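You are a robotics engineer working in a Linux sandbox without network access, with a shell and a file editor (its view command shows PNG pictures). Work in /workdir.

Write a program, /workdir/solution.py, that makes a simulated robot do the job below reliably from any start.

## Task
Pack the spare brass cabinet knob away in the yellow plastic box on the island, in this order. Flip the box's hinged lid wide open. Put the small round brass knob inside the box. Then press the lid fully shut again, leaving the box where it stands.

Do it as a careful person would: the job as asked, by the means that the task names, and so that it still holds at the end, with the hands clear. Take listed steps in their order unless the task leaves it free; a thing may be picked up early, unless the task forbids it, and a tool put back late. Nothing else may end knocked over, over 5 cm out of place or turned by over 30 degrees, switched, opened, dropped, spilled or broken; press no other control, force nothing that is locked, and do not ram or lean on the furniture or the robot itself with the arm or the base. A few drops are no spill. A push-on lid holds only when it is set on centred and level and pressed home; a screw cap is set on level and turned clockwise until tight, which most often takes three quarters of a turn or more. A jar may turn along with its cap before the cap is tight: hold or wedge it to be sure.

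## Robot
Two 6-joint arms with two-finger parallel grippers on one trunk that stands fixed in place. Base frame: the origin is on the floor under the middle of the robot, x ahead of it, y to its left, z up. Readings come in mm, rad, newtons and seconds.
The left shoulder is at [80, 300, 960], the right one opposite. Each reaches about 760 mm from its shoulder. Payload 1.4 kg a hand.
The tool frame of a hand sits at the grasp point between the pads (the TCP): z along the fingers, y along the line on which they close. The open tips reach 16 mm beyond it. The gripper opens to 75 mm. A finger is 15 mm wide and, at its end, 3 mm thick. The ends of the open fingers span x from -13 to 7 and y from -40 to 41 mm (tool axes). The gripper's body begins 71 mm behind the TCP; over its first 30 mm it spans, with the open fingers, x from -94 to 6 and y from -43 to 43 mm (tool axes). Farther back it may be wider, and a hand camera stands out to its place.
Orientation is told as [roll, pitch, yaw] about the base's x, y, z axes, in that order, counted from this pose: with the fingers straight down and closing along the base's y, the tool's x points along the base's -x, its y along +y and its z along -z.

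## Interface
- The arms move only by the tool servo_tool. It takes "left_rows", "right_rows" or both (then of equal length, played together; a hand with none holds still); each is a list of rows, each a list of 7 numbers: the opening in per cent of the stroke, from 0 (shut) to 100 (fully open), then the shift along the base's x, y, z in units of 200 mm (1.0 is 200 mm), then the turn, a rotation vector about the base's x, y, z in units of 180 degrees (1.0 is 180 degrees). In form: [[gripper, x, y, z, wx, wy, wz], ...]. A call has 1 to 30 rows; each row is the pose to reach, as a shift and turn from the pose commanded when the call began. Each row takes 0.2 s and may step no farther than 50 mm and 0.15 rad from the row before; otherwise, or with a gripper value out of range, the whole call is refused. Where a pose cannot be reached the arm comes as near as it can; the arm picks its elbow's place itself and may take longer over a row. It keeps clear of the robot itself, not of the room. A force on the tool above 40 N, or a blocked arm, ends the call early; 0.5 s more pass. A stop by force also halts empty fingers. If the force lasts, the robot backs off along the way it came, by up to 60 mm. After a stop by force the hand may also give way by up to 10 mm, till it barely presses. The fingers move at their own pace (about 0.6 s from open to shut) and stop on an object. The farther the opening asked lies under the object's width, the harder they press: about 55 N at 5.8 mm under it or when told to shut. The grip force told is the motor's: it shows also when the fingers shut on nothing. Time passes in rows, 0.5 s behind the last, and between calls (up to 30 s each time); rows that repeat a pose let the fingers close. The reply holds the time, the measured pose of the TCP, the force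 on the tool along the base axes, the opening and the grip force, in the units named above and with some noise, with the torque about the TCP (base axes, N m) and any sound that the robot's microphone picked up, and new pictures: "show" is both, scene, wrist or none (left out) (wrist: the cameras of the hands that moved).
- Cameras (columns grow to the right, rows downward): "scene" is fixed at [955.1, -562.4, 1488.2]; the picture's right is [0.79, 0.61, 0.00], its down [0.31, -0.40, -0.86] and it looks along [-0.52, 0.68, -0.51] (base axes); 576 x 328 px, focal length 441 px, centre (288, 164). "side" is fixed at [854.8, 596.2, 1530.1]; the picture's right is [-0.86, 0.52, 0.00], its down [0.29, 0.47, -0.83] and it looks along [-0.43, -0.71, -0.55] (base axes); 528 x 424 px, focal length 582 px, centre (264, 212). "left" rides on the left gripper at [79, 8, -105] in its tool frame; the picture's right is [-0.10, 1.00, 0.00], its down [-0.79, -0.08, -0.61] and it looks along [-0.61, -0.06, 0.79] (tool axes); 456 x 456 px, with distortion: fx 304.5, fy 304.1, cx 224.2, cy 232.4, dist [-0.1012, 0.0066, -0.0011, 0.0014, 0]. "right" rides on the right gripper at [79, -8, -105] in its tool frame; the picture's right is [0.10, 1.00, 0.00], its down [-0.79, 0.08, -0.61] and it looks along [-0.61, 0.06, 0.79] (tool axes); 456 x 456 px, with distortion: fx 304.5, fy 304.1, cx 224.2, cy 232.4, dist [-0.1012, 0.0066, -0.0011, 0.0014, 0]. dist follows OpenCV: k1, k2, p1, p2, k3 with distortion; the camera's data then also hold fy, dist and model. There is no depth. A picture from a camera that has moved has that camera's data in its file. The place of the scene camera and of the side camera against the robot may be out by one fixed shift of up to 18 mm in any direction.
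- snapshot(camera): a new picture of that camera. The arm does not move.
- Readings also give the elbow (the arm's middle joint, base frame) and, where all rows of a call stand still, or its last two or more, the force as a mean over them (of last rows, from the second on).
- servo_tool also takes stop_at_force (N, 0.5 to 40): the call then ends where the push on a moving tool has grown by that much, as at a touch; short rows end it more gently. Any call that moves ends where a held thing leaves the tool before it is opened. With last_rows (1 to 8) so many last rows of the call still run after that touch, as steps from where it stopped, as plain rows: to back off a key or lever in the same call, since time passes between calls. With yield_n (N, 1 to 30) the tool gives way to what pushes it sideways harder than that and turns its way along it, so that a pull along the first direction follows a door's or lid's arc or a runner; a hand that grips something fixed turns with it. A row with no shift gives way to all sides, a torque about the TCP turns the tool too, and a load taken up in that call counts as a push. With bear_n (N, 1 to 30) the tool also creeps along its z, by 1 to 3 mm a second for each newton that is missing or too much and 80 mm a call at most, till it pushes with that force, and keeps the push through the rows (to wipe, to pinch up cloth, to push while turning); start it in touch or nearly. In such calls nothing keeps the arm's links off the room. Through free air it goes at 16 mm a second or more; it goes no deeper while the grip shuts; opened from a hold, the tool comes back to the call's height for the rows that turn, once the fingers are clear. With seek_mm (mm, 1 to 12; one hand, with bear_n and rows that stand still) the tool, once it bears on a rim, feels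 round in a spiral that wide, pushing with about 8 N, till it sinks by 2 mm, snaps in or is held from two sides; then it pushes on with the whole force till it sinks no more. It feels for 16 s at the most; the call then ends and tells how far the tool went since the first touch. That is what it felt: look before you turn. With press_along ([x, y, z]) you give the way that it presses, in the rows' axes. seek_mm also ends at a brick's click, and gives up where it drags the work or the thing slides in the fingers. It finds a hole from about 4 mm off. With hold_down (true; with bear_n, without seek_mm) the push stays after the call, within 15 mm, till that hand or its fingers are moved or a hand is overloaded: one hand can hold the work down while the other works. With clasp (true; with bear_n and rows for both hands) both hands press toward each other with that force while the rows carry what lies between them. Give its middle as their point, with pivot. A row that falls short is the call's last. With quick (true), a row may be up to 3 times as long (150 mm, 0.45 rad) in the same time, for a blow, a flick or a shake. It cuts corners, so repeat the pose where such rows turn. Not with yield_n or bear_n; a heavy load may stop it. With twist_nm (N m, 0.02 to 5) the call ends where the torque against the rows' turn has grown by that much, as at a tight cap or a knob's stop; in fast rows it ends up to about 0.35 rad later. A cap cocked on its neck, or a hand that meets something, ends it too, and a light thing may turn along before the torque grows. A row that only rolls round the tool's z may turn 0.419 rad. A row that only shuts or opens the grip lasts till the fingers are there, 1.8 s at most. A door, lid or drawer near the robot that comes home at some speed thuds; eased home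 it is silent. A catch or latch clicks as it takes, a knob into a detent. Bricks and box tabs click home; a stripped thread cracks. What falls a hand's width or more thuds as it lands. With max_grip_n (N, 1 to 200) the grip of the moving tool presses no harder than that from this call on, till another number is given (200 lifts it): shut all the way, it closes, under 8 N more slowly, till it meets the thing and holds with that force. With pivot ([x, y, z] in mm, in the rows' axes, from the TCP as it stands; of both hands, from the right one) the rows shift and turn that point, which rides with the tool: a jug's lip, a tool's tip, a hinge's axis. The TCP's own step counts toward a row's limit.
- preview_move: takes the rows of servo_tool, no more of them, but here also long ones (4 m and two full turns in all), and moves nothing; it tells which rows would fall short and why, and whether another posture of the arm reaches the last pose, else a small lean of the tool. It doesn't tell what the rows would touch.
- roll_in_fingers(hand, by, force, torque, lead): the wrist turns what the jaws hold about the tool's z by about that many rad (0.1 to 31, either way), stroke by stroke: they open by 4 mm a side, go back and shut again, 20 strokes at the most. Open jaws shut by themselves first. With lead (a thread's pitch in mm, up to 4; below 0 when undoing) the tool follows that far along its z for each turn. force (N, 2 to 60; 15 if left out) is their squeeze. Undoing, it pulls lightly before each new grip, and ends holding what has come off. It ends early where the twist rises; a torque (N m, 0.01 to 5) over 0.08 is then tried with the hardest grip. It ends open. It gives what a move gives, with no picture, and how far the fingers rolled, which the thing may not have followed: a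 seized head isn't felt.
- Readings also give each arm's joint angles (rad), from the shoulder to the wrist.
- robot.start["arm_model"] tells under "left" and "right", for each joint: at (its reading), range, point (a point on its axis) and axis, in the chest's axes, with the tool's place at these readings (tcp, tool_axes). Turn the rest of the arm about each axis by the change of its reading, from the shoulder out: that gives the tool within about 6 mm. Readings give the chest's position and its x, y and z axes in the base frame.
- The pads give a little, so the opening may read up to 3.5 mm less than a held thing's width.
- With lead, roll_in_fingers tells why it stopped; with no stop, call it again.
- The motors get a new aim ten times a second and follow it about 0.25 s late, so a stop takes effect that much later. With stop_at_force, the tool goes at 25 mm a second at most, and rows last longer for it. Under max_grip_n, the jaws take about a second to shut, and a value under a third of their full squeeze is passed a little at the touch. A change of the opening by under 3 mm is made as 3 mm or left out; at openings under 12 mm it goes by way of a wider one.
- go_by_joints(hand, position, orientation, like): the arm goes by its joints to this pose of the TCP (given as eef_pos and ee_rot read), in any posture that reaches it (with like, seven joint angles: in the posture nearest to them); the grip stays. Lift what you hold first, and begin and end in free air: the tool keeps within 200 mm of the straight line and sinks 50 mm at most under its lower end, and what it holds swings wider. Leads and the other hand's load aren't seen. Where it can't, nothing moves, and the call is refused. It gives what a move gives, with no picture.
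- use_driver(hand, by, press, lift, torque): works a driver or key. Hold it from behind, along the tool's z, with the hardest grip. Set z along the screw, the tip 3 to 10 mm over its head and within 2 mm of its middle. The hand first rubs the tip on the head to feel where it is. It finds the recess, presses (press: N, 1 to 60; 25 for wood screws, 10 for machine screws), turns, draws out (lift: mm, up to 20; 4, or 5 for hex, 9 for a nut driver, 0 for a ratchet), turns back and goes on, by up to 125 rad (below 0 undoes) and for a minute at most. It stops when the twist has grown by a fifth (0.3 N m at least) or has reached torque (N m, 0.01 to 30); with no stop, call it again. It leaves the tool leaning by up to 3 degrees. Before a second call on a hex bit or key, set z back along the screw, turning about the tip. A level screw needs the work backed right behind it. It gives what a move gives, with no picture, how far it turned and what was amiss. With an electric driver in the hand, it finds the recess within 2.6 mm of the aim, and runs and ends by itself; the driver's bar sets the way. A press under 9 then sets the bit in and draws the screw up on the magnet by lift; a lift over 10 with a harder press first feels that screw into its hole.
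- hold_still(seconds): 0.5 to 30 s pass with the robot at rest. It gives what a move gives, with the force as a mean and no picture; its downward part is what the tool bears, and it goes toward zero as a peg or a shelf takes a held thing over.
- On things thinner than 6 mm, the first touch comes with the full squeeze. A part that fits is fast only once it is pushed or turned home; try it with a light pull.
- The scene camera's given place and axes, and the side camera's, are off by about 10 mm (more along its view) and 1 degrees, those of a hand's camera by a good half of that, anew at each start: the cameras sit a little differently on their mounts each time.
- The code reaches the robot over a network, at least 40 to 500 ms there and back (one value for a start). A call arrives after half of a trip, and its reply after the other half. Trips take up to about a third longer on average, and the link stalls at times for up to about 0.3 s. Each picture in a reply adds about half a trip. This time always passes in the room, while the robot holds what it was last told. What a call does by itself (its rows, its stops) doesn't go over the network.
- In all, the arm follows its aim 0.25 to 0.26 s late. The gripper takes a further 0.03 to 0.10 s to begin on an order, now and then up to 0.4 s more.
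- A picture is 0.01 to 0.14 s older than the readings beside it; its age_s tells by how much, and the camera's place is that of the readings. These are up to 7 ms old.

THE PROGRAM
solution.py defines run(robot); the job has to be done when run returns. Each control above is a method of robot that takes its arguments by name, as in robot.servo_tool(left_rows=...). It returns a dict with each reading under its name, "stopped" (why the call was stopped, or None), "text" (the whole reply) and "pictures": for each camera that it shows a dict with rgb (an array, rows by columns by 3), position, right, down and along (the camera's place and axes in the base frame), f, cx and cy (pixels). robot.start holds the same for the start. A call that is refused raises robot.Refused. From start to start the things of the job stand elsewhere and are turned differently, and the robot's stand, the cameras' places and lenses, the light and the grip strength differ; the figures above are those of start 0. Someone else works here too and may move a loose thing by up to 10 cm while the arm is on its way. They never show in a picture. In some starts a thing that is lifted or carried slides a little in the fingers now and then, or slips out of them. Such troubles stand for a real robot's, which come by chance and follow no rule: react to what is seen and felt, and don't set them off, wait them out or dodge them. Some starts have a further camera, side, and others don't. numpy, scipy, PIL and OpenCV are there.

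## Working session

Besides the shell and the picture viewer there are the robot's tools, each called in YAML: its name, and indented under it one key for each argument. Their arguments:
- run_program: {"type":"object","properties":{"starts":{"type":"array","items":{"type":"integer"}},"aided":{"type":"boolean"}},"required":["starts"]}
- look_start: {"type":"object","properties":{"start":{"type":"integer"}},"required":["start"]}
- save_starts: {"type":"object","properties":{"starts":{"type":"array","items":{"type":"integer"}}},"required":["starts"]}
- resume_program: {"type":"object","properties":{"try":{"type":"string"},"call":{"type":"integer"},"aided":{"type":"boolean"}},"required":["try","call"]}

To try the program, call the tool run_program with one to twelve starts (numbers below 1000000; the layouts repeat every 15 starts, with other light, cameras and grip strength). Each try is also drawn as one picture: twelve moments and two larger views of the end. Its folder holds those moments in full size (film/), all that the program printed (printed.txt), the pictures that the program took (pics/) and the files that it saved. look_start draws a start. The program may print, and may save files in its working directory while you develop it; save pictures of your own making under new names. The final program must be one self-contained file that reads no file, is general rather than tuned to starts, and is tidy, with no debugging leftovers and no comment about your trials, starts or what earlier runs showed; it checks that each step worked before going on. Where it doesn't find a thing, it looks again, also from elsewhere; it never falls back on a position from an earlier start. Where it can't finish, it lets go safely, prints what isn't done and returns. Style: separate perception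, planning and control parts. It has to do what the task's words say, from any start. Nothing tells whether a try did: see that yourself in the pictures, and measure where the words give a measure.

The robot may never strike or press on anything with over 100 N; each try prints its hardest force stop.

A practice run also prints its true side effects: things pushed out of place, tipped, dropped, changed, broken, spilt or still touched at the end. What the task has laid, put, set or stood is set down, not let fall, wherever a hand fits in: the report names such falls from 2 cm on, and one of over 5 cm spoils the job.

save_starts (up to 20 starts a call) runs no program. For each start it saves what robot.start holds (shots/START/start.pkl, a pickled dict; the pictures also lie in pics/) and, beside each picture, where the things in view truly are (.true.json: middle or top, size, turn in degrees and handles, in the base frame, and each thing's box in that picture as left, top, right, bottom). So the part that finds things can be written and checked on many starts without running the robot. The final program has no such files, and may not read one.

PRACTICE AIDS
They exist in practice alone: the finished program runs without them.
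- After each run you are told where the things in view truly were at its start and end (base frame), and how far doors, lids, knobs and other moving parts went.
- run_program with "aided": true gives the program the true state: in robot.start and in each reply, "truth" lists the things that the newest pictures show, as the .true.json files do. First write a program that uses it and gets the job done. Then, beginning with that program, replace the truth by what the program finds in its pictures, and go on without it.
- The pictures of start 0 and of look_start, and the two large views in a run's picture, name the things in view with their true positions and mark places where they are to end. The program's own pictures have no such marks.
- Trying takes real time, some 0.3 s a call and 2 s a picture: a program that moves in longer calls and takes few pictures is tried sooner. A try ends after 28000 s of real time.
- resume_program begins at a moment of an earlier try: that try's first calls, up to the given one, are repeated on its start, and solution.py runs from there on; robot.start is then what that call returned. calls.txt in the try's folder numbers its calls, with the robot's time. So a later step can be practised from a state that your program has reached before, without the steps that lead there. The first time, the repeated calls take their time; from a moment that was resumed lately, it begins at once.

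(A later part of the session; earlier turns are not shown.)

```bash
cd /workdir && sh dev/mk.sh full && wc -l src/*.py dev/xl3.py solution.py && cat dev/mk.sh && cat src/a_per.py
```

```text
   345 src/a_per.py
   238 src/b_find.py
    88 src/c_kin.py
   404 src/d_plan.py
   141 src/e_ctl.py
   537 src/f_job.py
    60 dev/xl3.py
  1813 solution.py
  3626 total
cat src/[a-z]_*.py dev/xl3.py dev/$1.py > solution.py
import contextlib
import re

import cv2
import numpy as np
from scipy.ndimage import convolve1d, gaussian_filter, map_coordinates
from scipy.optimize import least_squares
from scipy.spatial.transform import Rotation as Rot


def unit(v):
    return v / np.maximum(np.linalg.norm(v, axis=-1, keepdims=True), 1e-12)


def turn(vector):
    """Rotation matrices of rotation vectors."""
    vector = np.asarray(vector, float)
    return Rot.from_rotvec(vector.reshape(-1, 3)).as_matrix().reshape(vector.shape + (3,))


def rotvec(R):
    return Rot.from_matrix(R).as_rotvec()


def apply(R, v):
    return (R @ np.asarray(v, float)[..., None])[..., 0]


def norm(v):
    return np.linalg.norm(v, axis=-1)


class Pose:
    """A rigid placement, or a stack of them: points map as R @ x + p."""

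    def __init__(self, R=np.eye(3), p=(0, 0, 0)):
        self.R, self.p = np.array(R, float), np.array(p, float)

    def __matmul__(self, other):
        if isinstance(other, Pose):
            return Pose(self.R @ other.R, apply(self.R, other.p) + self.p)
        points = np.asarray(other, float)
        return points @ np.swapaxes(self.R, -1, -2) + (self.p if points.ndim == 1 else self.p[..., None, :])

    def __getitem__(self, index):
        return Pose(self.R[index], self.p[index])

    def inv(self):
        R = np.swapaxes(self.R, -1, -2)
        return Pose(R, -apply(R, self.p))

    def shifted(self, d):
        return Pose(self.R, self.p + d)

    def turned(self, vector, centre):
        R = turn(vector)
        return Pose(R @ self.R, centre + apply(R, self.p - centre))


def holding(R, point, place):
    """The pose with axes R that has one of its own points at a place."""
    return Pose(R, place - apply(R, point))


# Box frame: origin under the middle, x toward the lip, y along the hinge, z up.
HALF_DEPTH, HALF_LENGTH, CORNER, SEAM_Z, FLOOR = 69.0, 105.0, 25.3, 44.6, 3.0
HINGE = np.array([-71.0, 0.0, 44.0])
AJAR, WIDE = np.radians([2.6, 105])  # the lid resting on its catch, and at its stop
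BASE_PROFILE = [(0, 12), (2, 6.7), (6, 5.1), (43.5, 0)]
LID_PROFILE = [(45.5, 0), (68, 2.6), (70.8, 5), (72.6, 8), (74, 12), (75.1, 18)]


def ring(z, inset, n=9):
    r = max(CORNER - 0.15 * inset, 2)
    t = np.linspace(0, np.pi / 2, n)
    return np.vstack([np.c_[sx * (HALF_DEPTH - inset - r) + r * np.cos(t + k * np.pi / 2),
                            sy * (HALF_LENGTH - inset - r) + r * np.sin(t + k * np.pi / 2), np.full(n, z)]
                      for k, (sx, sy) in enumerate([(1, 1), (-1, 1), (-1, -1), (1, -1)])])


def resample(loop, step):
    """Evenly spaced points on a closed polygon, and the polygon's direction at each."""
    loop = np.vstack([loop, loop[:1]])
    s = np.r_[0, np.cumsum(np.linalg.norm(np.diff(loop, axis=0), axis=1))]
    t = np.arange(0, s[-1], step)
    k = np.searchsorted(s, t, side="right") - 1
    d = unit(loop[k + 1] - loop[k])
    return loop[k] + d * (t - s[k])[:, None], d


BASE = np.vstack([ring(*level) for level in BASE_PROFILE])
LID = np.vstack([ring(*level) for level in LID_PROFILE])
SEAM, SEAM_DIR = resample(ring(SEAM_Z, 0, 13), 3.5)


def lid_pose(angle):
    R = turn([0, -angle, 0])
    return Pose(R, HINGE - R @ HINGE)


class Picture:
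    """A picture with its lens, its place and the colour maps that the finders use."""

    def __init__(self, data):
        self.rgb = np.asarray(data["rgb"])
        axes = np.array([data["right"], data["down"], data["along"]], float).T
        self.place = Pose(Rot.from_matrix(axes).as_matrix(), data["position"])
        self.f = np.array([data["f"], data.get("fy", data["f"])], float)
        self.centre = np.array([data["cx"], data["cy"]], float) - 0.5
        self.dist = np.array(data.get("dist", np.zeros(5)), float)
        self.size = np.array(self.rgb.shape[1::-1])
        self.colour = cv2.GaussianBlur(self.rgb.astype(np.float32), (0, 0), 0.6)
        r, g, b = np.moveaxis(cv2.GaussianBlur(self.colour, (0, 0), 0.6) + 6, -1, 0)
        self.yellow = (g - b - 1.5 * np.maximum(r - g, 0) - 2 * np.maximum(g - r, 0)) / np.maximum(r, g)
        self.chroma = np.stack([np.log(r / g), np.log(b / g), np.log(g)], -1)
        self.light = np.log(self.colour[..., :2].mean(-1) + 8)
        self.hidden = np.zeros(self.rgb.shape[:2], np.uint8)

    def pixels(self, points):
        """Pixels of points given in the camera's frame."""
        u = np.clip(points[..., :2] / np.maximum(points[..., 2:], 5), -20, 20)
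        k1, k2, p1, p2 = self.dist[:4]
        x, y = u[..., 0], u[..., 1]
        r2 = np.minimum(x * x + y * y, 2.5)
        d = np.stack([2 * p1 * x * y + p2 * (r2 + 2 * x * x), p1 * (r2 + 2 * y * y) + 2 * p2 * x * y], -1)
        return (u * (1 + k1 * r2 + k2 * r2 * r2)[..., None] + d) * self.f + self.centre

    def rays(self, pixels):
        """Directions, with unit depth in the camera's frame, of pixels."""
        pixels = np.asarray(pixels, float)
        u = np.concatenate([(pixels - self.centre) / self.f, np.ones(pixels.shape[:-1] + (1,))], -1)
        for _ in range(6):
            u[..., :2] += (pixels - self.pixels(u * 100)) / self.f
        return u

    def sample(self, image, pixels):
        """Values of a map at pixels; NaN outside the picture and behind the gripper."""
        if image.ndim == 3:
            return np.stack([self.sample(image[..., k], pixels) for k in range(image.shape[2])], -1)
        at = [pixels[..., 1], pixels[..., 0]]
        values = map_coordinates(image, at, order=1, cval=np.nan)
        return np.where(map_coordinates(self.hidden, at, order=0) > 0, np.nan, values)

    def fill(self, *outlines):
        mask = np.zeros(self.rgb.shape[:2], np.uint8)
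        for outline in outlines:
            cv2.fillPoly(mask, [np.round(outline).astype(np.int32)], 1)
        return mask

    def hide(self, centres, radii):
        """Marks the pixels behind these balls (base frame) as hidden."""
        X = self.place.inv() @ centres
        for x, pixel, r in zip(X, self.pixels(X), radii):
            if x[2] > max(r, 0.4 * norm(x)):
                cv2.circle(self.hidden, tuple(int(v) for v in pixel), int(self.f[0] * r / x[2]), 1, -1)


def grow(mask, px):
    kernel = cv2.getStructuringElement(cv2.MORPH_ELLIPSE, (2 * abs(int(px)) + 1,) * 2)
    return (cv2.dilate if px > 0 else cv2.erode)(mask.astype(np.uint8), kernel) > 0


def likeness(pic, inside, outside):
    """For each pixel, the chance that its colour is one of those inside rather than outside."""
    shape = (32, 32, 8)
    cell = (pic.chroma - [-0.3, -2.4, 2.0]) / [1.0, 2.8, 3.7] * shape
    cell = np.clip(cell, 0, np.array(shape) - 1)
    index = np.ravel_multi_index(np.moveaxis(np.round(cell).astype(int), -1, 0), shape)
    a, b = (gaussian_filter(np.bincount(index[m], minlength=np.prod(shape)).reshape(shape) / max(m.sum(), 1), 0.9)
            for m in (inside, outside))
    return map_coordinates((a + 1e-7) / (a + b + 3e-7), np.moveaxis(cell, -1, 0), order=1)


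def outline(pic, seen, body, spacing=4):
    """Points and directions, in the body's frame, along the outline of a convex body."""
    X = seen @ body
    body, X = body[X[:, 2] > 8], X[X[:, 2] > 8]
    if len(X) < 4:
        return np.zeros((0, 3)), np.zeros((0, 3))
    hull = cv2.convexHull((1000 * X[:, :2] / X[:, 2:]).astype(np.float32), returnPoints=False)[:, 0]
    return resample(body[hull], spacing * max(np.median(X[:, 2]), 80) / pic.f[0])


def search_lines(pic, X, D, reach, zoom=1.0):
    """Pixel lines across the edges through points X with directions D (camera frame); zoom spreads their samples."""
    p = pic.pixels(X)
    t = unit(pic.pixels(X + 0.5 * D) - p)
    normal = np.c_[t[:, 1], -t[:, 0]] * np.reshape(zoom, (-1, 1))
    steps = np.arange(-reach - 4, reach + 4.01, 0.5)
    return p[:, None] + normal[:, None] * steps[None, :, None], normal


def find_borders(pic, chance, X, D, reach):
    """Where the box's colour ends on each search line, which lines have such a place, and which could show one."""
    lines, normal = search_lines(pic, X, D, reach)
    c = pic.sample(chance, lines)
    total = np.pad(np.cumsum(np.nan_to_num(c, nan=0.5), 1), ((0, 0), (1, 0)))
    step = (total[:, 8:-9] - total[:, :-17] - total[:, 17:] + total[:, 9:-8]) / 8
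    at = (step - 0.2 * np.abs(np.linspace(-1, 1, step.shape[1]))).argmax(1)
    row = np.arange(len(X))
    near = pic.sample(pic.colour, lines[row[:, None], at[:, None] + np.arange(17)])
    inner, outer = near[:, 1:4].mean(1), near[:, -4:-1].mean(1)
    d = (inner - outer)[:, None]
    share = np.clip(((near[:, 2:-2] - outer[:, None]) * d).sum(2) / ((d * d).sum(2) + 1e-6), 0, 1)
    found = lines[row, at + 8] + normal * (0.5 * share.sum(1) - 3.25)[:, None]
    visible = np.isfinite(c[:, c.shape[1] // 2])
    glare = (pic.sample(pic.colour[..., 2], lines[:, c.shape[1] // 2 - 8]) > 170) & (reach < 8)
    return found, (step[row, at] > 0.5) & np.isfinite(found).all(1) & ~glare, visible & ~glare


def find_dark_line(pic, chance, X, D, reach, width):
    """Where a dark line on the box, thin (0) or this wide, crosses each search line."""
    zoom = np.maximum(width * pic.f[0] / np.maximum(X[:, 2], 60) / 3, 1)
    lines, normal = search_lines(pic, X, D, int(reach / zoom.mean()) + 1 if width else reach, zoom)
    light, c = pic.sample(pic.light, lines), pic.sample(chance, lines)
    light = convolve1d(light, np.ones(7) / 7) if width else light
    depth = np.minimum(light[:, 2:-14], light[:, 14:-2]) - light[:, 8:-8]
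    depth = np.nan_to_num(depth * (np.minimum(c[:, :-16], c[:, 16:]) > 0.4))
    at = (depth * (1 - 0.4 * np.abs(np.linspace(-1, 1, depth.shape[1])))).argmax(1)
    row = np.arange(len(X))
    a, b, c = (light[row, at + k] for k in (7, 8, 9))
    found = lines[row, at + 8] + normal * np.clip(0.25 * (a - c) / np.maximum(a + c - 2 * b, 1e-6), -0.5, 0.5)[:, None]
    return found, (depth[row, at] > 0.05) & np.isfinite(found).all(1)


class Fit:
    """The box as a picture shows it. count points of its edges match the picture, which is the share support of them."""

    def __init__(self, pic, pose, angle, count, support):
        self.pic, self.pose, self.angle, self.count, self.support = pic, pose, angle, count, support


def box_edges(pic, seen, angle, reach):
    """Matches the box's outline and seam with the picture: model points, directions, on-lid flags and rays."""
    shut = abs(angle) < 0.01
    parts = [(Pose(), np.vstack([BASE, LID]))] if shut else [(Pose(), BASE), (lid_pose(angle), LID)]
    rims = [outline(pic, seen @ place, body) for place, body in parts]
    masks = [pic.fill(pic.pixels(seen @ place @ rim[0])) if len(rim[0]) else pic.fill() for (place, _), rim in zip(parts, rims)]
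    whole, free = np.maximum.reduce(masks), pic.hidden == 0
    inside = grow(whole, -min(reach, 6) - 1) & (pic.yellow > (0.1 if reach > 6 else 0.0)) & free
    outside = grow(whole, reach + 40) & ~grow(whole, min(reach, 8) + 1) & (pic.yellow < 0.16) & free
    if inside.sum() < 30:
        return None
    chance = likeness(pic, inside, outside)
    matches, tried = [], 0
    for k, ((place, _), (P, D)) in enumerate(zip(parts, rims)):
        if not shut and len(P):
            keep = pic.sample(grow(masks[1 - k], 3 + (angle > 1) * 7 * pic.f[0] / norm(seen.p)).astype(float), pic.pixels(seen @ place @ P)) == 0
            P, D = P[keep], D[keep]
        if len(P):
            found, good, visible = find_borders(pic, chance, seen @ place @ P, D @ (seen @ place).R.T, reach)
            matches.append((P[good], D[good], np.full(good.sum(), k == 1), found[good]))
            tried += visible.sum()
    if angle < 0.1 and norm(seen.p) / pic.f[0] < 1.5:
        seam = lid_pose(angle / 2) @ SEAM
        facing = -(unit(seen @ seam) * (np.cross(SEAM_DIR, [0, 0, 1]) @ seen.R.T)).sum(1) > 0.25
        facing &= (np.abs(seam[:, 1]) > 40) & (shut | (seam[:, 0] > 40))
        if facing.any():
            P, D = seam[facing], SEAM_DIR[facing]
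            found, good = find_dark_line(pic, chance, seen @ P, D @ seen.R.T, reach, 140 * angle)
            matches.append((P[good], D[good], np.zeros(good.sum(), bool), found[good]))
            tried += good.sum()
    if not matches:
        return None
    P, D, on_lid, found = (np.concatenate(part) for part in zip(*matches))
    return P, D, on_lid, pic.rays(found), tried


def fit_box(pic, guess, angle=0.0, shift=15.0, tilt=0.05, yaw=0.1, swing=0.0, reaches=(30, 18, 10, 6, 4, 3)):
    """Refines the box's pose (and, with swing, the lid's angle). shift, tilt, yaw, swing: how unsure the guess is."""
    sigma = np.array([shift, shift, shift, tilt, tilt, yaw, max(swing, 1e-6)])
    x, start, fit = np.zeros(7), pic.place.inv() @ guess, None

    def seen(x):
        return start @ Pose(turn(x[3:6]), x[:3])

    def misses(x):
        lid = lid_pose(angle + x[6])
        X = seen(x) @ np.where(on_lid[:, None], lid @ P, P)
        plane = np.cross(X, np.where(on_lid[:, None], D @ lid.R.T, D) @ seen(x).R.T)
        return pic.f[0] * (plane * rays).sum(1) / np.linalg.norm(plane[:, :2], axis=1)

    for reach in reaches:
        edges = box_edges(pic, seen(x), angle + x[6], reach)
        if edges is None or len(edges[0]) < 12:
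            return None
        P, D, on_lid, rays, tried = edges
        for scale in np.array([1, 0.6, 0.4, 0.25, 0.2]) * reach:
            r = misses(x)
            J = np.stack([(misses(x + 1e-3 * d) - r) / 1e-3 for d in np.diag(sigma)], 1)
            w = 0.5 / (1 + (r / scale) ** 2) ** 2 / max(scale, 0.8) ** 2
            H = J.T @ (J * w[:, None]) + np.eye(7)
            x -= sigma * np.linalg.solve(H, J.T @ (w * r) + x / sigma)
        count = int((np.abs(misses(x)) < 1.2).sum())
        fit = Fit(pic, pic.place @ seen(x), angle + x[6], count, count / max(tried, 1))
    return fit


# Tool frame: the outline of a finger as (x, distance from its pad, z).
FINGER_EDGE = np.array([(6.5, 21.9, -45), (6.5, 9, -14.3), (6.5, 3, 16), (6.5, 1.1, 16), (-6.2, 0.1, 16), (-48, 1.9, -35)])


def mount(side):
    """The hand camera's nominal place in the tool frame; side is +1 on the left hand, -1 on the right."""
    axes = np.array([[-0.097 * side, 0.995, 0], [-0.787, -0.077 * side, -0.612], [-0.609, -0.059 * side, 0.791]])
    return Pose(Rot.from_matrix(axes.T).as_matrix(), [79, 7.7 * side, -105])


def finger_edges(width):
    """Points and directions along the outlines of both fingers, in the tool frame."""
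    P, D = resample(FINGER_EDGE, 1.0)
    n = int(np.linalg.norm(np.diff(FINGER_EDGE, axis=0), axis=1).sum())
    P, D = P[:n] + [0, width / 2, 0], D[:n]
    return np.vstack([P, P * [1, -1, 1]]), np.vstack([D, D * [1, -1, 1]])


def find_mount(pics, side, width):
    """The camera's true place in the tool frame, from the outline of the fingers in its pictures."""
    pic, (P, D), nominal = pics[0], finger_edges(width), mount(side)
    gx, gy = (np.concatenate([cv2.Sobel(np.log(p.colour + 12), cv2.CV_32F, *d) / 8 for p in pics], -1) for d in ((1, 0), (0, 1)))
    X, D = nominal.inv() @ P, D @ nominal.R
    normal = search_lines(pic, X, D, 0)[1]
    sector = np.round(np.arctan2(normal[:, 1], normal[:, 0]) % np.pi / (np.pi / 12)).astype(int) % 12
    edge = np.stack([np.minimum(np.abs(gx * np.cos(a) + gy * np.sin(a)), 0.2).mean(-1) for a in np.arange(12) * np.pi / 12])

    def strength(maps, x):
        px = pic.pixels(X[None] + x[:, None, :3] + np.cross(x[:, None, 3:] / 300, X[None]))
        return map_coordinates(maps, [np.broadcast_to(sector, px.shape[:2]), px[..., 1], px[..., 0]], order=1).mean(1)

    best = np.zeros(6)
    for span, n, blur in ((18, 25, 1.5), (2.4, 9, 0.7), (0.6, 7, 0.5)):
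        grid = np.stack(np.meshgrid(*[np.linspace(-span, span, n)] * 3), -1).reshape(-1, 3)
        maps = gaussian_filter(edge, (0, blur, blur))
        for trial in (np.c_[grid, 0 * grid], np.linspace(-8, 8, 33)[:, None] * np.eye(6)[5]):
            best = (best + trial)[strength(maps, best + trial).argmax()]
    return nominal @ Pose(turn(best[3:] / 300), best[:3]).inv(), strength(edge, best[None])[0] / edge.mean()


def gripper_mask(pic, camera, width):
    """The part of a hand camera's picture that its own gripper covers."""
    finger = FINGER_EDGE[:-1].tolist() + [(-48, 0, -35), (-94, 0, -62), (6.5, 0, -75), (6.5, 26, -75), (6.5, 26, -52)]
    finger = np.array(finger) + [0, width / 2, 0]
    mask = pic.fill(*(pic.pixels(camera.inv() @ (finger * [1, s, 1])) for s in (1, -1)))
    mask[int(pic.pixels(camera.inv() @ np.array([6.5, 0, -58]))[1]) - 15:] = 1
    return grow(mask, 4).astype(np.uint8)
```

```bash
cd /workdir && cat src/b_find.py
```

```text
TABLE_Z = 890.0
AREA = (330, 800), (-560, 560)  # where on the island the things of the job are looked for
SHUT_GAP = 1.35  # a seam that looks wider than this belongs to a lid that is ajar
HALF_TURN = Pose(turn([0, 0, np.pi]))


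def on_level(pic, pixels, z):
    """Where the rays through pixels meet a level plane."""
    d = pic.rays(pixels) @ pic.place.R.T
    return pic.place.p + d * ((z - pic.place.p[2]) / np.minimum(d[..., 2], -1e-3))[..., None]


def standing(x, y, yaw):
    return Pose(turn([0, 0, yaw]), [x, y, TABLE_Z])


def levelled(box, z=TABLE_Z):
    return standing(*box.p[:2], np.arctan2(box.R[1, 0], box.R[0, 0])).shifted([0, 0, z - TABLE_Z])


def box_mask(pic, box, angle=0.0):
    """The pixels that the box covers."""
    seen = pic.place.inv() @ box
    bodies = [seen @ BASE, seen @ lid_pose(angle) @ LID]
    return pic.fill(*(cv2.convexHull(pic.pixels(X[X[:, 2] > 8]).astype(np.float32))[:, 0] for X in bodies if X[:, 2].max() > 20)) > 0


def yellow_patches(pic):
    """Yellow patches on the island that are large enough to be the box: their masks and rough places."""
    for level in (0.2, 0.13, 0.07):
        yellow = grow(grow((pic.yellow > level) & (pic.hidden == 0), -1), 2)
        _, labels, stats, centres = cv2.connectedComponentsWithStats(yellow.astype(np.uint8))
        for k in 1 + np.argsort(-stats[1:, cv2.CC_STAT_AREA])[:6]:
            middle = on_level(pic, centres[k], TABLE_Z + 42)
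            size = stats[k, cv2.CC_STAT_AREA] * (norm(middle - pic.place.p) / pic.f[0]) ** 2
            if 6000 < size < 90000 and all(low < v < high for v, (low, high) in zip(middle, AREA)):
                yield labels == k, middle


def best_fit(fits):
    return max((fit for fit in fits if fit and fit.support > 0.45), key=lambda fit: fit.count * fit.support ** 2, default=None)


def search_box(pic, angle=0.0):
    """Finds the box anywhere on the island by its colour and outline. When it is shut, front and back may be swapped."""
    fits = []
    for patch, middle in yellow_patches(pic):
        def overlap(x):
            mask = box_mask(pic, standing(*x), angle) & (pic.hidden == 0)
            return (mask & patch).sum() / (mask | patch).sum()

        moves = np.vstack([np.zeros(3), np.eye(3), -np.eye(3)]) * [1, 1, 0.012]
        guesses = [np.r_[middle[:2], yaw] for yaw in np.radians(np.arange(0, 360 if angle > 0.3 else 180, 15))]
        for size, kept in ((40, 4), (40, 4), (25, 3), (25, 2), (15, 2), (10, 1), (6, 1), (3, 1)):
            guesses = [max(x + size * moves, key=overlap) for x in sorted(guesses, key=overlap)[-kept:]]
        if overlap(guesses[0]) > 0.5:
            near = dict() if norm(middle - pic.place.p) < 500 else dict(tilt=0.015, reaches=(10, 6, 4, 3, 3))
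            fit = fit_box(pic, standing(*guesses[0]), angle, **near)
            if fit and fit.support > 0.55:
                fits.append(fit)
                if fit.support > 0.8:
                    break
    return best_fit(fits)


def patch_on(pic, body, x, ys, zs):
    """The logarithm of the colours on an upright patch of a body, rows by z and columns by y."""
    y, z = np.meshgrid(ys, zs)
    return np.log(pic.sample(pic.colour, pic.pixels(pic.place.inv() @ body @ np.stack([x + 0 * y, y, z], -1))) + 8)


def facing(pic, box, side):
    """How squarely a camera sees the box's front (side 1) or back (side -1), and how many pixels a millimetre there spans."""
    eye = box.inv() @ pic.place.p - [side * HALF_DEPTH, 0, 35]
    return side * unit(eye)[0], pic.f[0] / norm(eye)


def front_vote(pic, box):
    """Above zero if the pose has the box's front right, below if it is swapped: only the front has a catch plate."""
    side = np.sign((box.inv() @ pic.place.p)[0])
    square, scale = facing(pic, box, side)
    line = patch_on(pic, box, side * HALF_DEPTH, np.arange(-42, 43), np.arange(25, 35)).mean(0)
    edges = np.array([line[k - 8:k - 1].mean(0) - line[k + 2:k + 9].mean(0) for k in range(12, 73)])
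    if square < 0.25 or np.isnan(edges).any():
        return 0.0
    contrast = max(norm(edges[k] - edges[k + 50]) - norm(edges[k] + edges[k + 50]) / 2 for k in range(11)) / 2
    return side * min(square * scale, 1.0) * np.clip((contrast - 0.14) / 0.07, -1, 1)


def gap_width(pic, box):
    """The width of the dark gap between lid and base beside the lip, or None where it can't be seen well."""
    square, scale = facing(pic, box, 1)
    light = np.exp(patch_on(pic, box, HALF_DEPTH, np.r_[-78:-44, 45:79], np.arange(35, 60, 0.5))[..., :2].mean(-1))
    light = light[:, np.isfinite(light).all(0)]
    if square < 0.25 or square * scale < 0.4 or light.shape[1] < 15:
        return None
    closed = cv2.morphologyEx(light, cv2.MORPH_CLOSE, np.ones((21, 1), np.uint8))
    return float(np.median(np.maximum(0.95 - light / closed, 0).sum(0)) * 0.5)


# The knob's outline as (height, radius), standing on its head.
KNOB_PROFILE = [(0, 11), (1.5, 14.8), (4, 16), (6, 15.8), (26, 8.5)]
KNOB = np.array([(r * np.cos(a), r * np.sin(a), z) for z, r in KNOB_PROFILE for a in np.arange(32) * np.pi / 16])


def brass_on_island(pic, box, angle):
    """How much yellower than wood each pixel beside the box is."""
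    margin = 4 * pic.f[0] / norm(box.p - pic.place.p) + 1
    return np.where(grow(box_mask(pic, box, angle), margin), np.nan, -(pic.chroma[..., 1] + 1.3 * pic.chroma[..., 0]))


def brass_in_box(pic, box):
    """How much redder or paler than the plastic each pixel inside the open box is."""
    opening = (pic.fill(pic.pixels(pic.place.inv() @ box @ ring(SEAM_Z, 2.5))) > 0) & (pic.hidden == 0)
    red, blue, _ = np.moveaxis(pic.chroma - (np.median(pic.chroma[opening], 0) if opening.any() else 0), -1, 0)
    return np.where(opening, 2.5 * np.maximum(red, 0) + np.clip(0.6 * blue - 0.15, 0, 0.4), np.nan)


def search_knob(pic, brass, level):
    """The likeliest places of the knob on a level surface, with their strength, best first."""
    xs, ys = (np.arange(low, high, 2.0) for low, high in AREA)
    places = np.stack(np.meshgrid(xs, ys, [level + 9], indexing="ij"), -1)[:, :, 0]
    X = pic.place.inv() @ places
    plan = pic.sample(brass, pic.pixels(X))
    seen = (np.isfinite(plan) & (X[..., 2] > 50)).astype(np.float32)
    plan = (np.nan_to_num(plan) * seen).astype(np.float32)

    def mean(kernel, least):
        share = cv2.filter2D(seen, -1, kernel / kernel.sum())
        return np.where(share > least, cv2.filter2D(plan, -1, kernel / kernel.sum()) / np.maximum(share, 0.01), np.nan)

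    u, v = np.meshgrid(*[np.arange(-44, 45, 2.0)] * 2)
    r, sector = np.hypot(u, v), np.round(np.arctan2(v, u) / (np.pi / 4)) % 8
    around = np.sort(np.nan_to_num([mean(1.0 * ((r > 28) & (r < 44) & (sector == k)), 0.4) for k in range(8)], nan=-9), 0)
    strength = np.nan_to_num(mean(1.0 * (r < 13), 0.6) - around[-2]) * (around[-3] > -9)
    peaks = np.argwhere((strength == cv2.dilate(strength, np.ones((31, 31)))) & (strength > 0.05))
    return sorted(((strength[i, j], places[i, j] - [0, 0, 9]) for i, j in peaks), key=lambda peak: -peak[0])


def knob_extents(pic, brass, place):
    """Directions in the picture, how far the brass patch at a place extends in each, and the knob's radius in pixels."""
    X = pic.place.inv() @ (place + [0, 0, 10])
    centre, radius = pic.pixels(X), 16 * pic.f[0] / max(X[2], 60)
    v, u = np.indices(brass.shape)
    off, brass = np.hypot(u - centre[0], v - centre[1]) / radius, np.where(pic.hidden > 0, np.nan, brass)
    near, around = (off < 0.8) & np.isfinite(brass), (off > 1.8) & (off < 3) & np.isfinite(brass)
    if near.sum() < 30 or around.sum() < 30:
        return None
    ground, metal = np.median(brass[around]), np.percentile(brass[near], 70)
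    mask = grow(grow((np.nan_to_num(brass, nan=-9) > ground + min(0.45 * (metal - ground), 0.2)) & (off < 2.2), -1), 1)
    count, labels = cv2.connectedComponents(grow(mask, 2).astype(np.uint8))
    if metal < ground + 0.15 or count < 2:
        return None
    pixels = np.argwhere(mask & (labels == 1 + np.bincount(labels[near], minlength=count)[1:].argmax()))[:, ::-1]
    directions = turn(np.arange(32)[:, None] * [0, 0, np.pi / 16])[:, :2, 0]
    extents = pixels @ directions.T
    free = np.isfinite(pic.sample(brass, pixels[extents.argmax(0)] + 3 * directions))
    return (directions[free], extents.max(0)[free] + 0.5, radius) if free.sum() >= 12 else None


def fit_knob(pic, brass, place):
    """The knob's place from its outline in a close picture; None if it isn't there. A lying knob counts as a lower one."""
    outline_seen = knob_extents(pic, brass, place)
    if outline_seen is None:
        return None
    directions, extents, radius = outline_seen

    def fit(pose, penalty):
        def moved(x):
            return Pose(turn(x[3:]) @ pose.R, pose.p + x[:3])

        def misses(x):
            model = (pic.pixels(pic.place.inv() @ moved(x) @ KNOB) @ directions.T).max(0)
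            return np.r_[(model - extents) * 16 / radius, x / [60, 60, 6, 0.05, 0.05, 0.5]]

        result = least_squares(misses, np.zeros(6), loss="soft_l1", x_scale=[1, 1, 1, 0.03, 0.03, 0.03], max_nfev=25)
        return result.cost / len(extents) + penalty, moved(result.x)

    fits = [fit(Pose(p=place), 0)]
    if fits[0][0] > 0.2:
        fits += [fit(Pose(turn([np.pi, 0, 0]), place + [0, 0, 26]), 0.15)]
        fits += [fit(holding(turn([0, 0, a]) @ turn([0, 1.95, 0]), [0, 0, 9], place + [0, 0, 13]), 0.15) for a in np.arange(6) * np.pi / 3]
    cost, pose = min(fits, key=lambda pair: pair[0])
    VERBOSE and log('  knob fit', fits[0][0], cost, pose.p, pose.R[2, 2], len(extents))
    if cost < 0.8:
        return np.r_[(pose @ [0, 0, 7])[:2], (pose @ KNOB)[:, 2].min() - 5 * (abs(pose.R[2, 2]) < 0.8)]


def knob_on_island(pic, box, angle, near=None, ruled_out=()):
    """The knob's place beside the box, or None. It is sought first near a given place."""
    brass = brass_on_island(pic, box, angle)
    peaks = search_knob(pic, brass, TABLE_Z if near is None else near[2])
    log('  peaks', [(round(float(a), 2), p) for a, p in peaks[:2]]) if near is None else None
    if norm(pic.place.p - box.p) > 650:
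        places = [place for strength, place in peaks if strength > 0.25]
        return next((place for place in places if all(norm(place - wrong) > 5 for wrong in ruled_out)), None)
    places = [place for strength, place in peaks[:4] if strength > 0.2]
    for place in places if near is None else sorted(places, key=lambda place: norm(place - near)) + [near]:
        found = fit_knob(pic, brass, place)
        if found is not None:
            return found


def knob_in_box(pic, box):
    """The knob's place on the open box's floor, in the box frame, or None."""
    brass = brass_in_box(pic, box)
    for strength, place in search_knob(pic, brass, box.p[2] + FLOOR)[:1]:
        found = fit_knob(pic, brass, place)
        log('  inside', strength, box.inv() @ place, found if found is None else box.inv() @ found)
        if strength > 0.19:
            place = box.inv() @ (place if found is None or norm(found - place) > 30 else found)
            return np.clip(place, [-46, -82, FLOOR - 5], [46, 82, FLOOR])


def find_edge(pic):
    """The x of the island's front edge, where its reddish top begins; None if it isn't seen."""
    xs = np.arange(250.0, 560, 2)
    places = np.stack(np.meshgrid(xs, np.arange(-500, 500, 5), [TABLE_Z], indexing="ij"), -1)[:, :, 0]
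    X = pic.place.inv() @ places
    red = np.where(X[..., 2] > 50, pic.sample(pic.chroma[..., 0] - 0.5 * pic.chroma[..., 1], pic.pixels(X)), np.nan)
    steps = np.stack([red[k:k + 8].mean(0) - red[k - 8:k].mean(0) for k in range(8, len(xs) - 8)])
    strength = np.nansum(np.minimum(steps, 0.2), 1) / (np.isfinite(steps).sum(1) + 10)
    return xs[8 + strength.argmax()] if strength.max() > 0.08 else None


def fit_lid(pic, box):
    """Fits the box where it was, with its lid down or wide open, whichever the picture shows."""
    return best_fit([fit_box(pic, box), fit_box(pic, box, WIDE, swing=0.1)])


def locate_box(pic, last):
    """Finds the box, with its lid down or wide open: about where it was last seen, or else anywhere."""
    if last is None:
        return search_box(pic)
    fit = fit_lid(pic, last)
    return fit if fit and fit.support > 0.78 else best_fit([fit, search_box(pic), search_box(pic, WIDE)])
```

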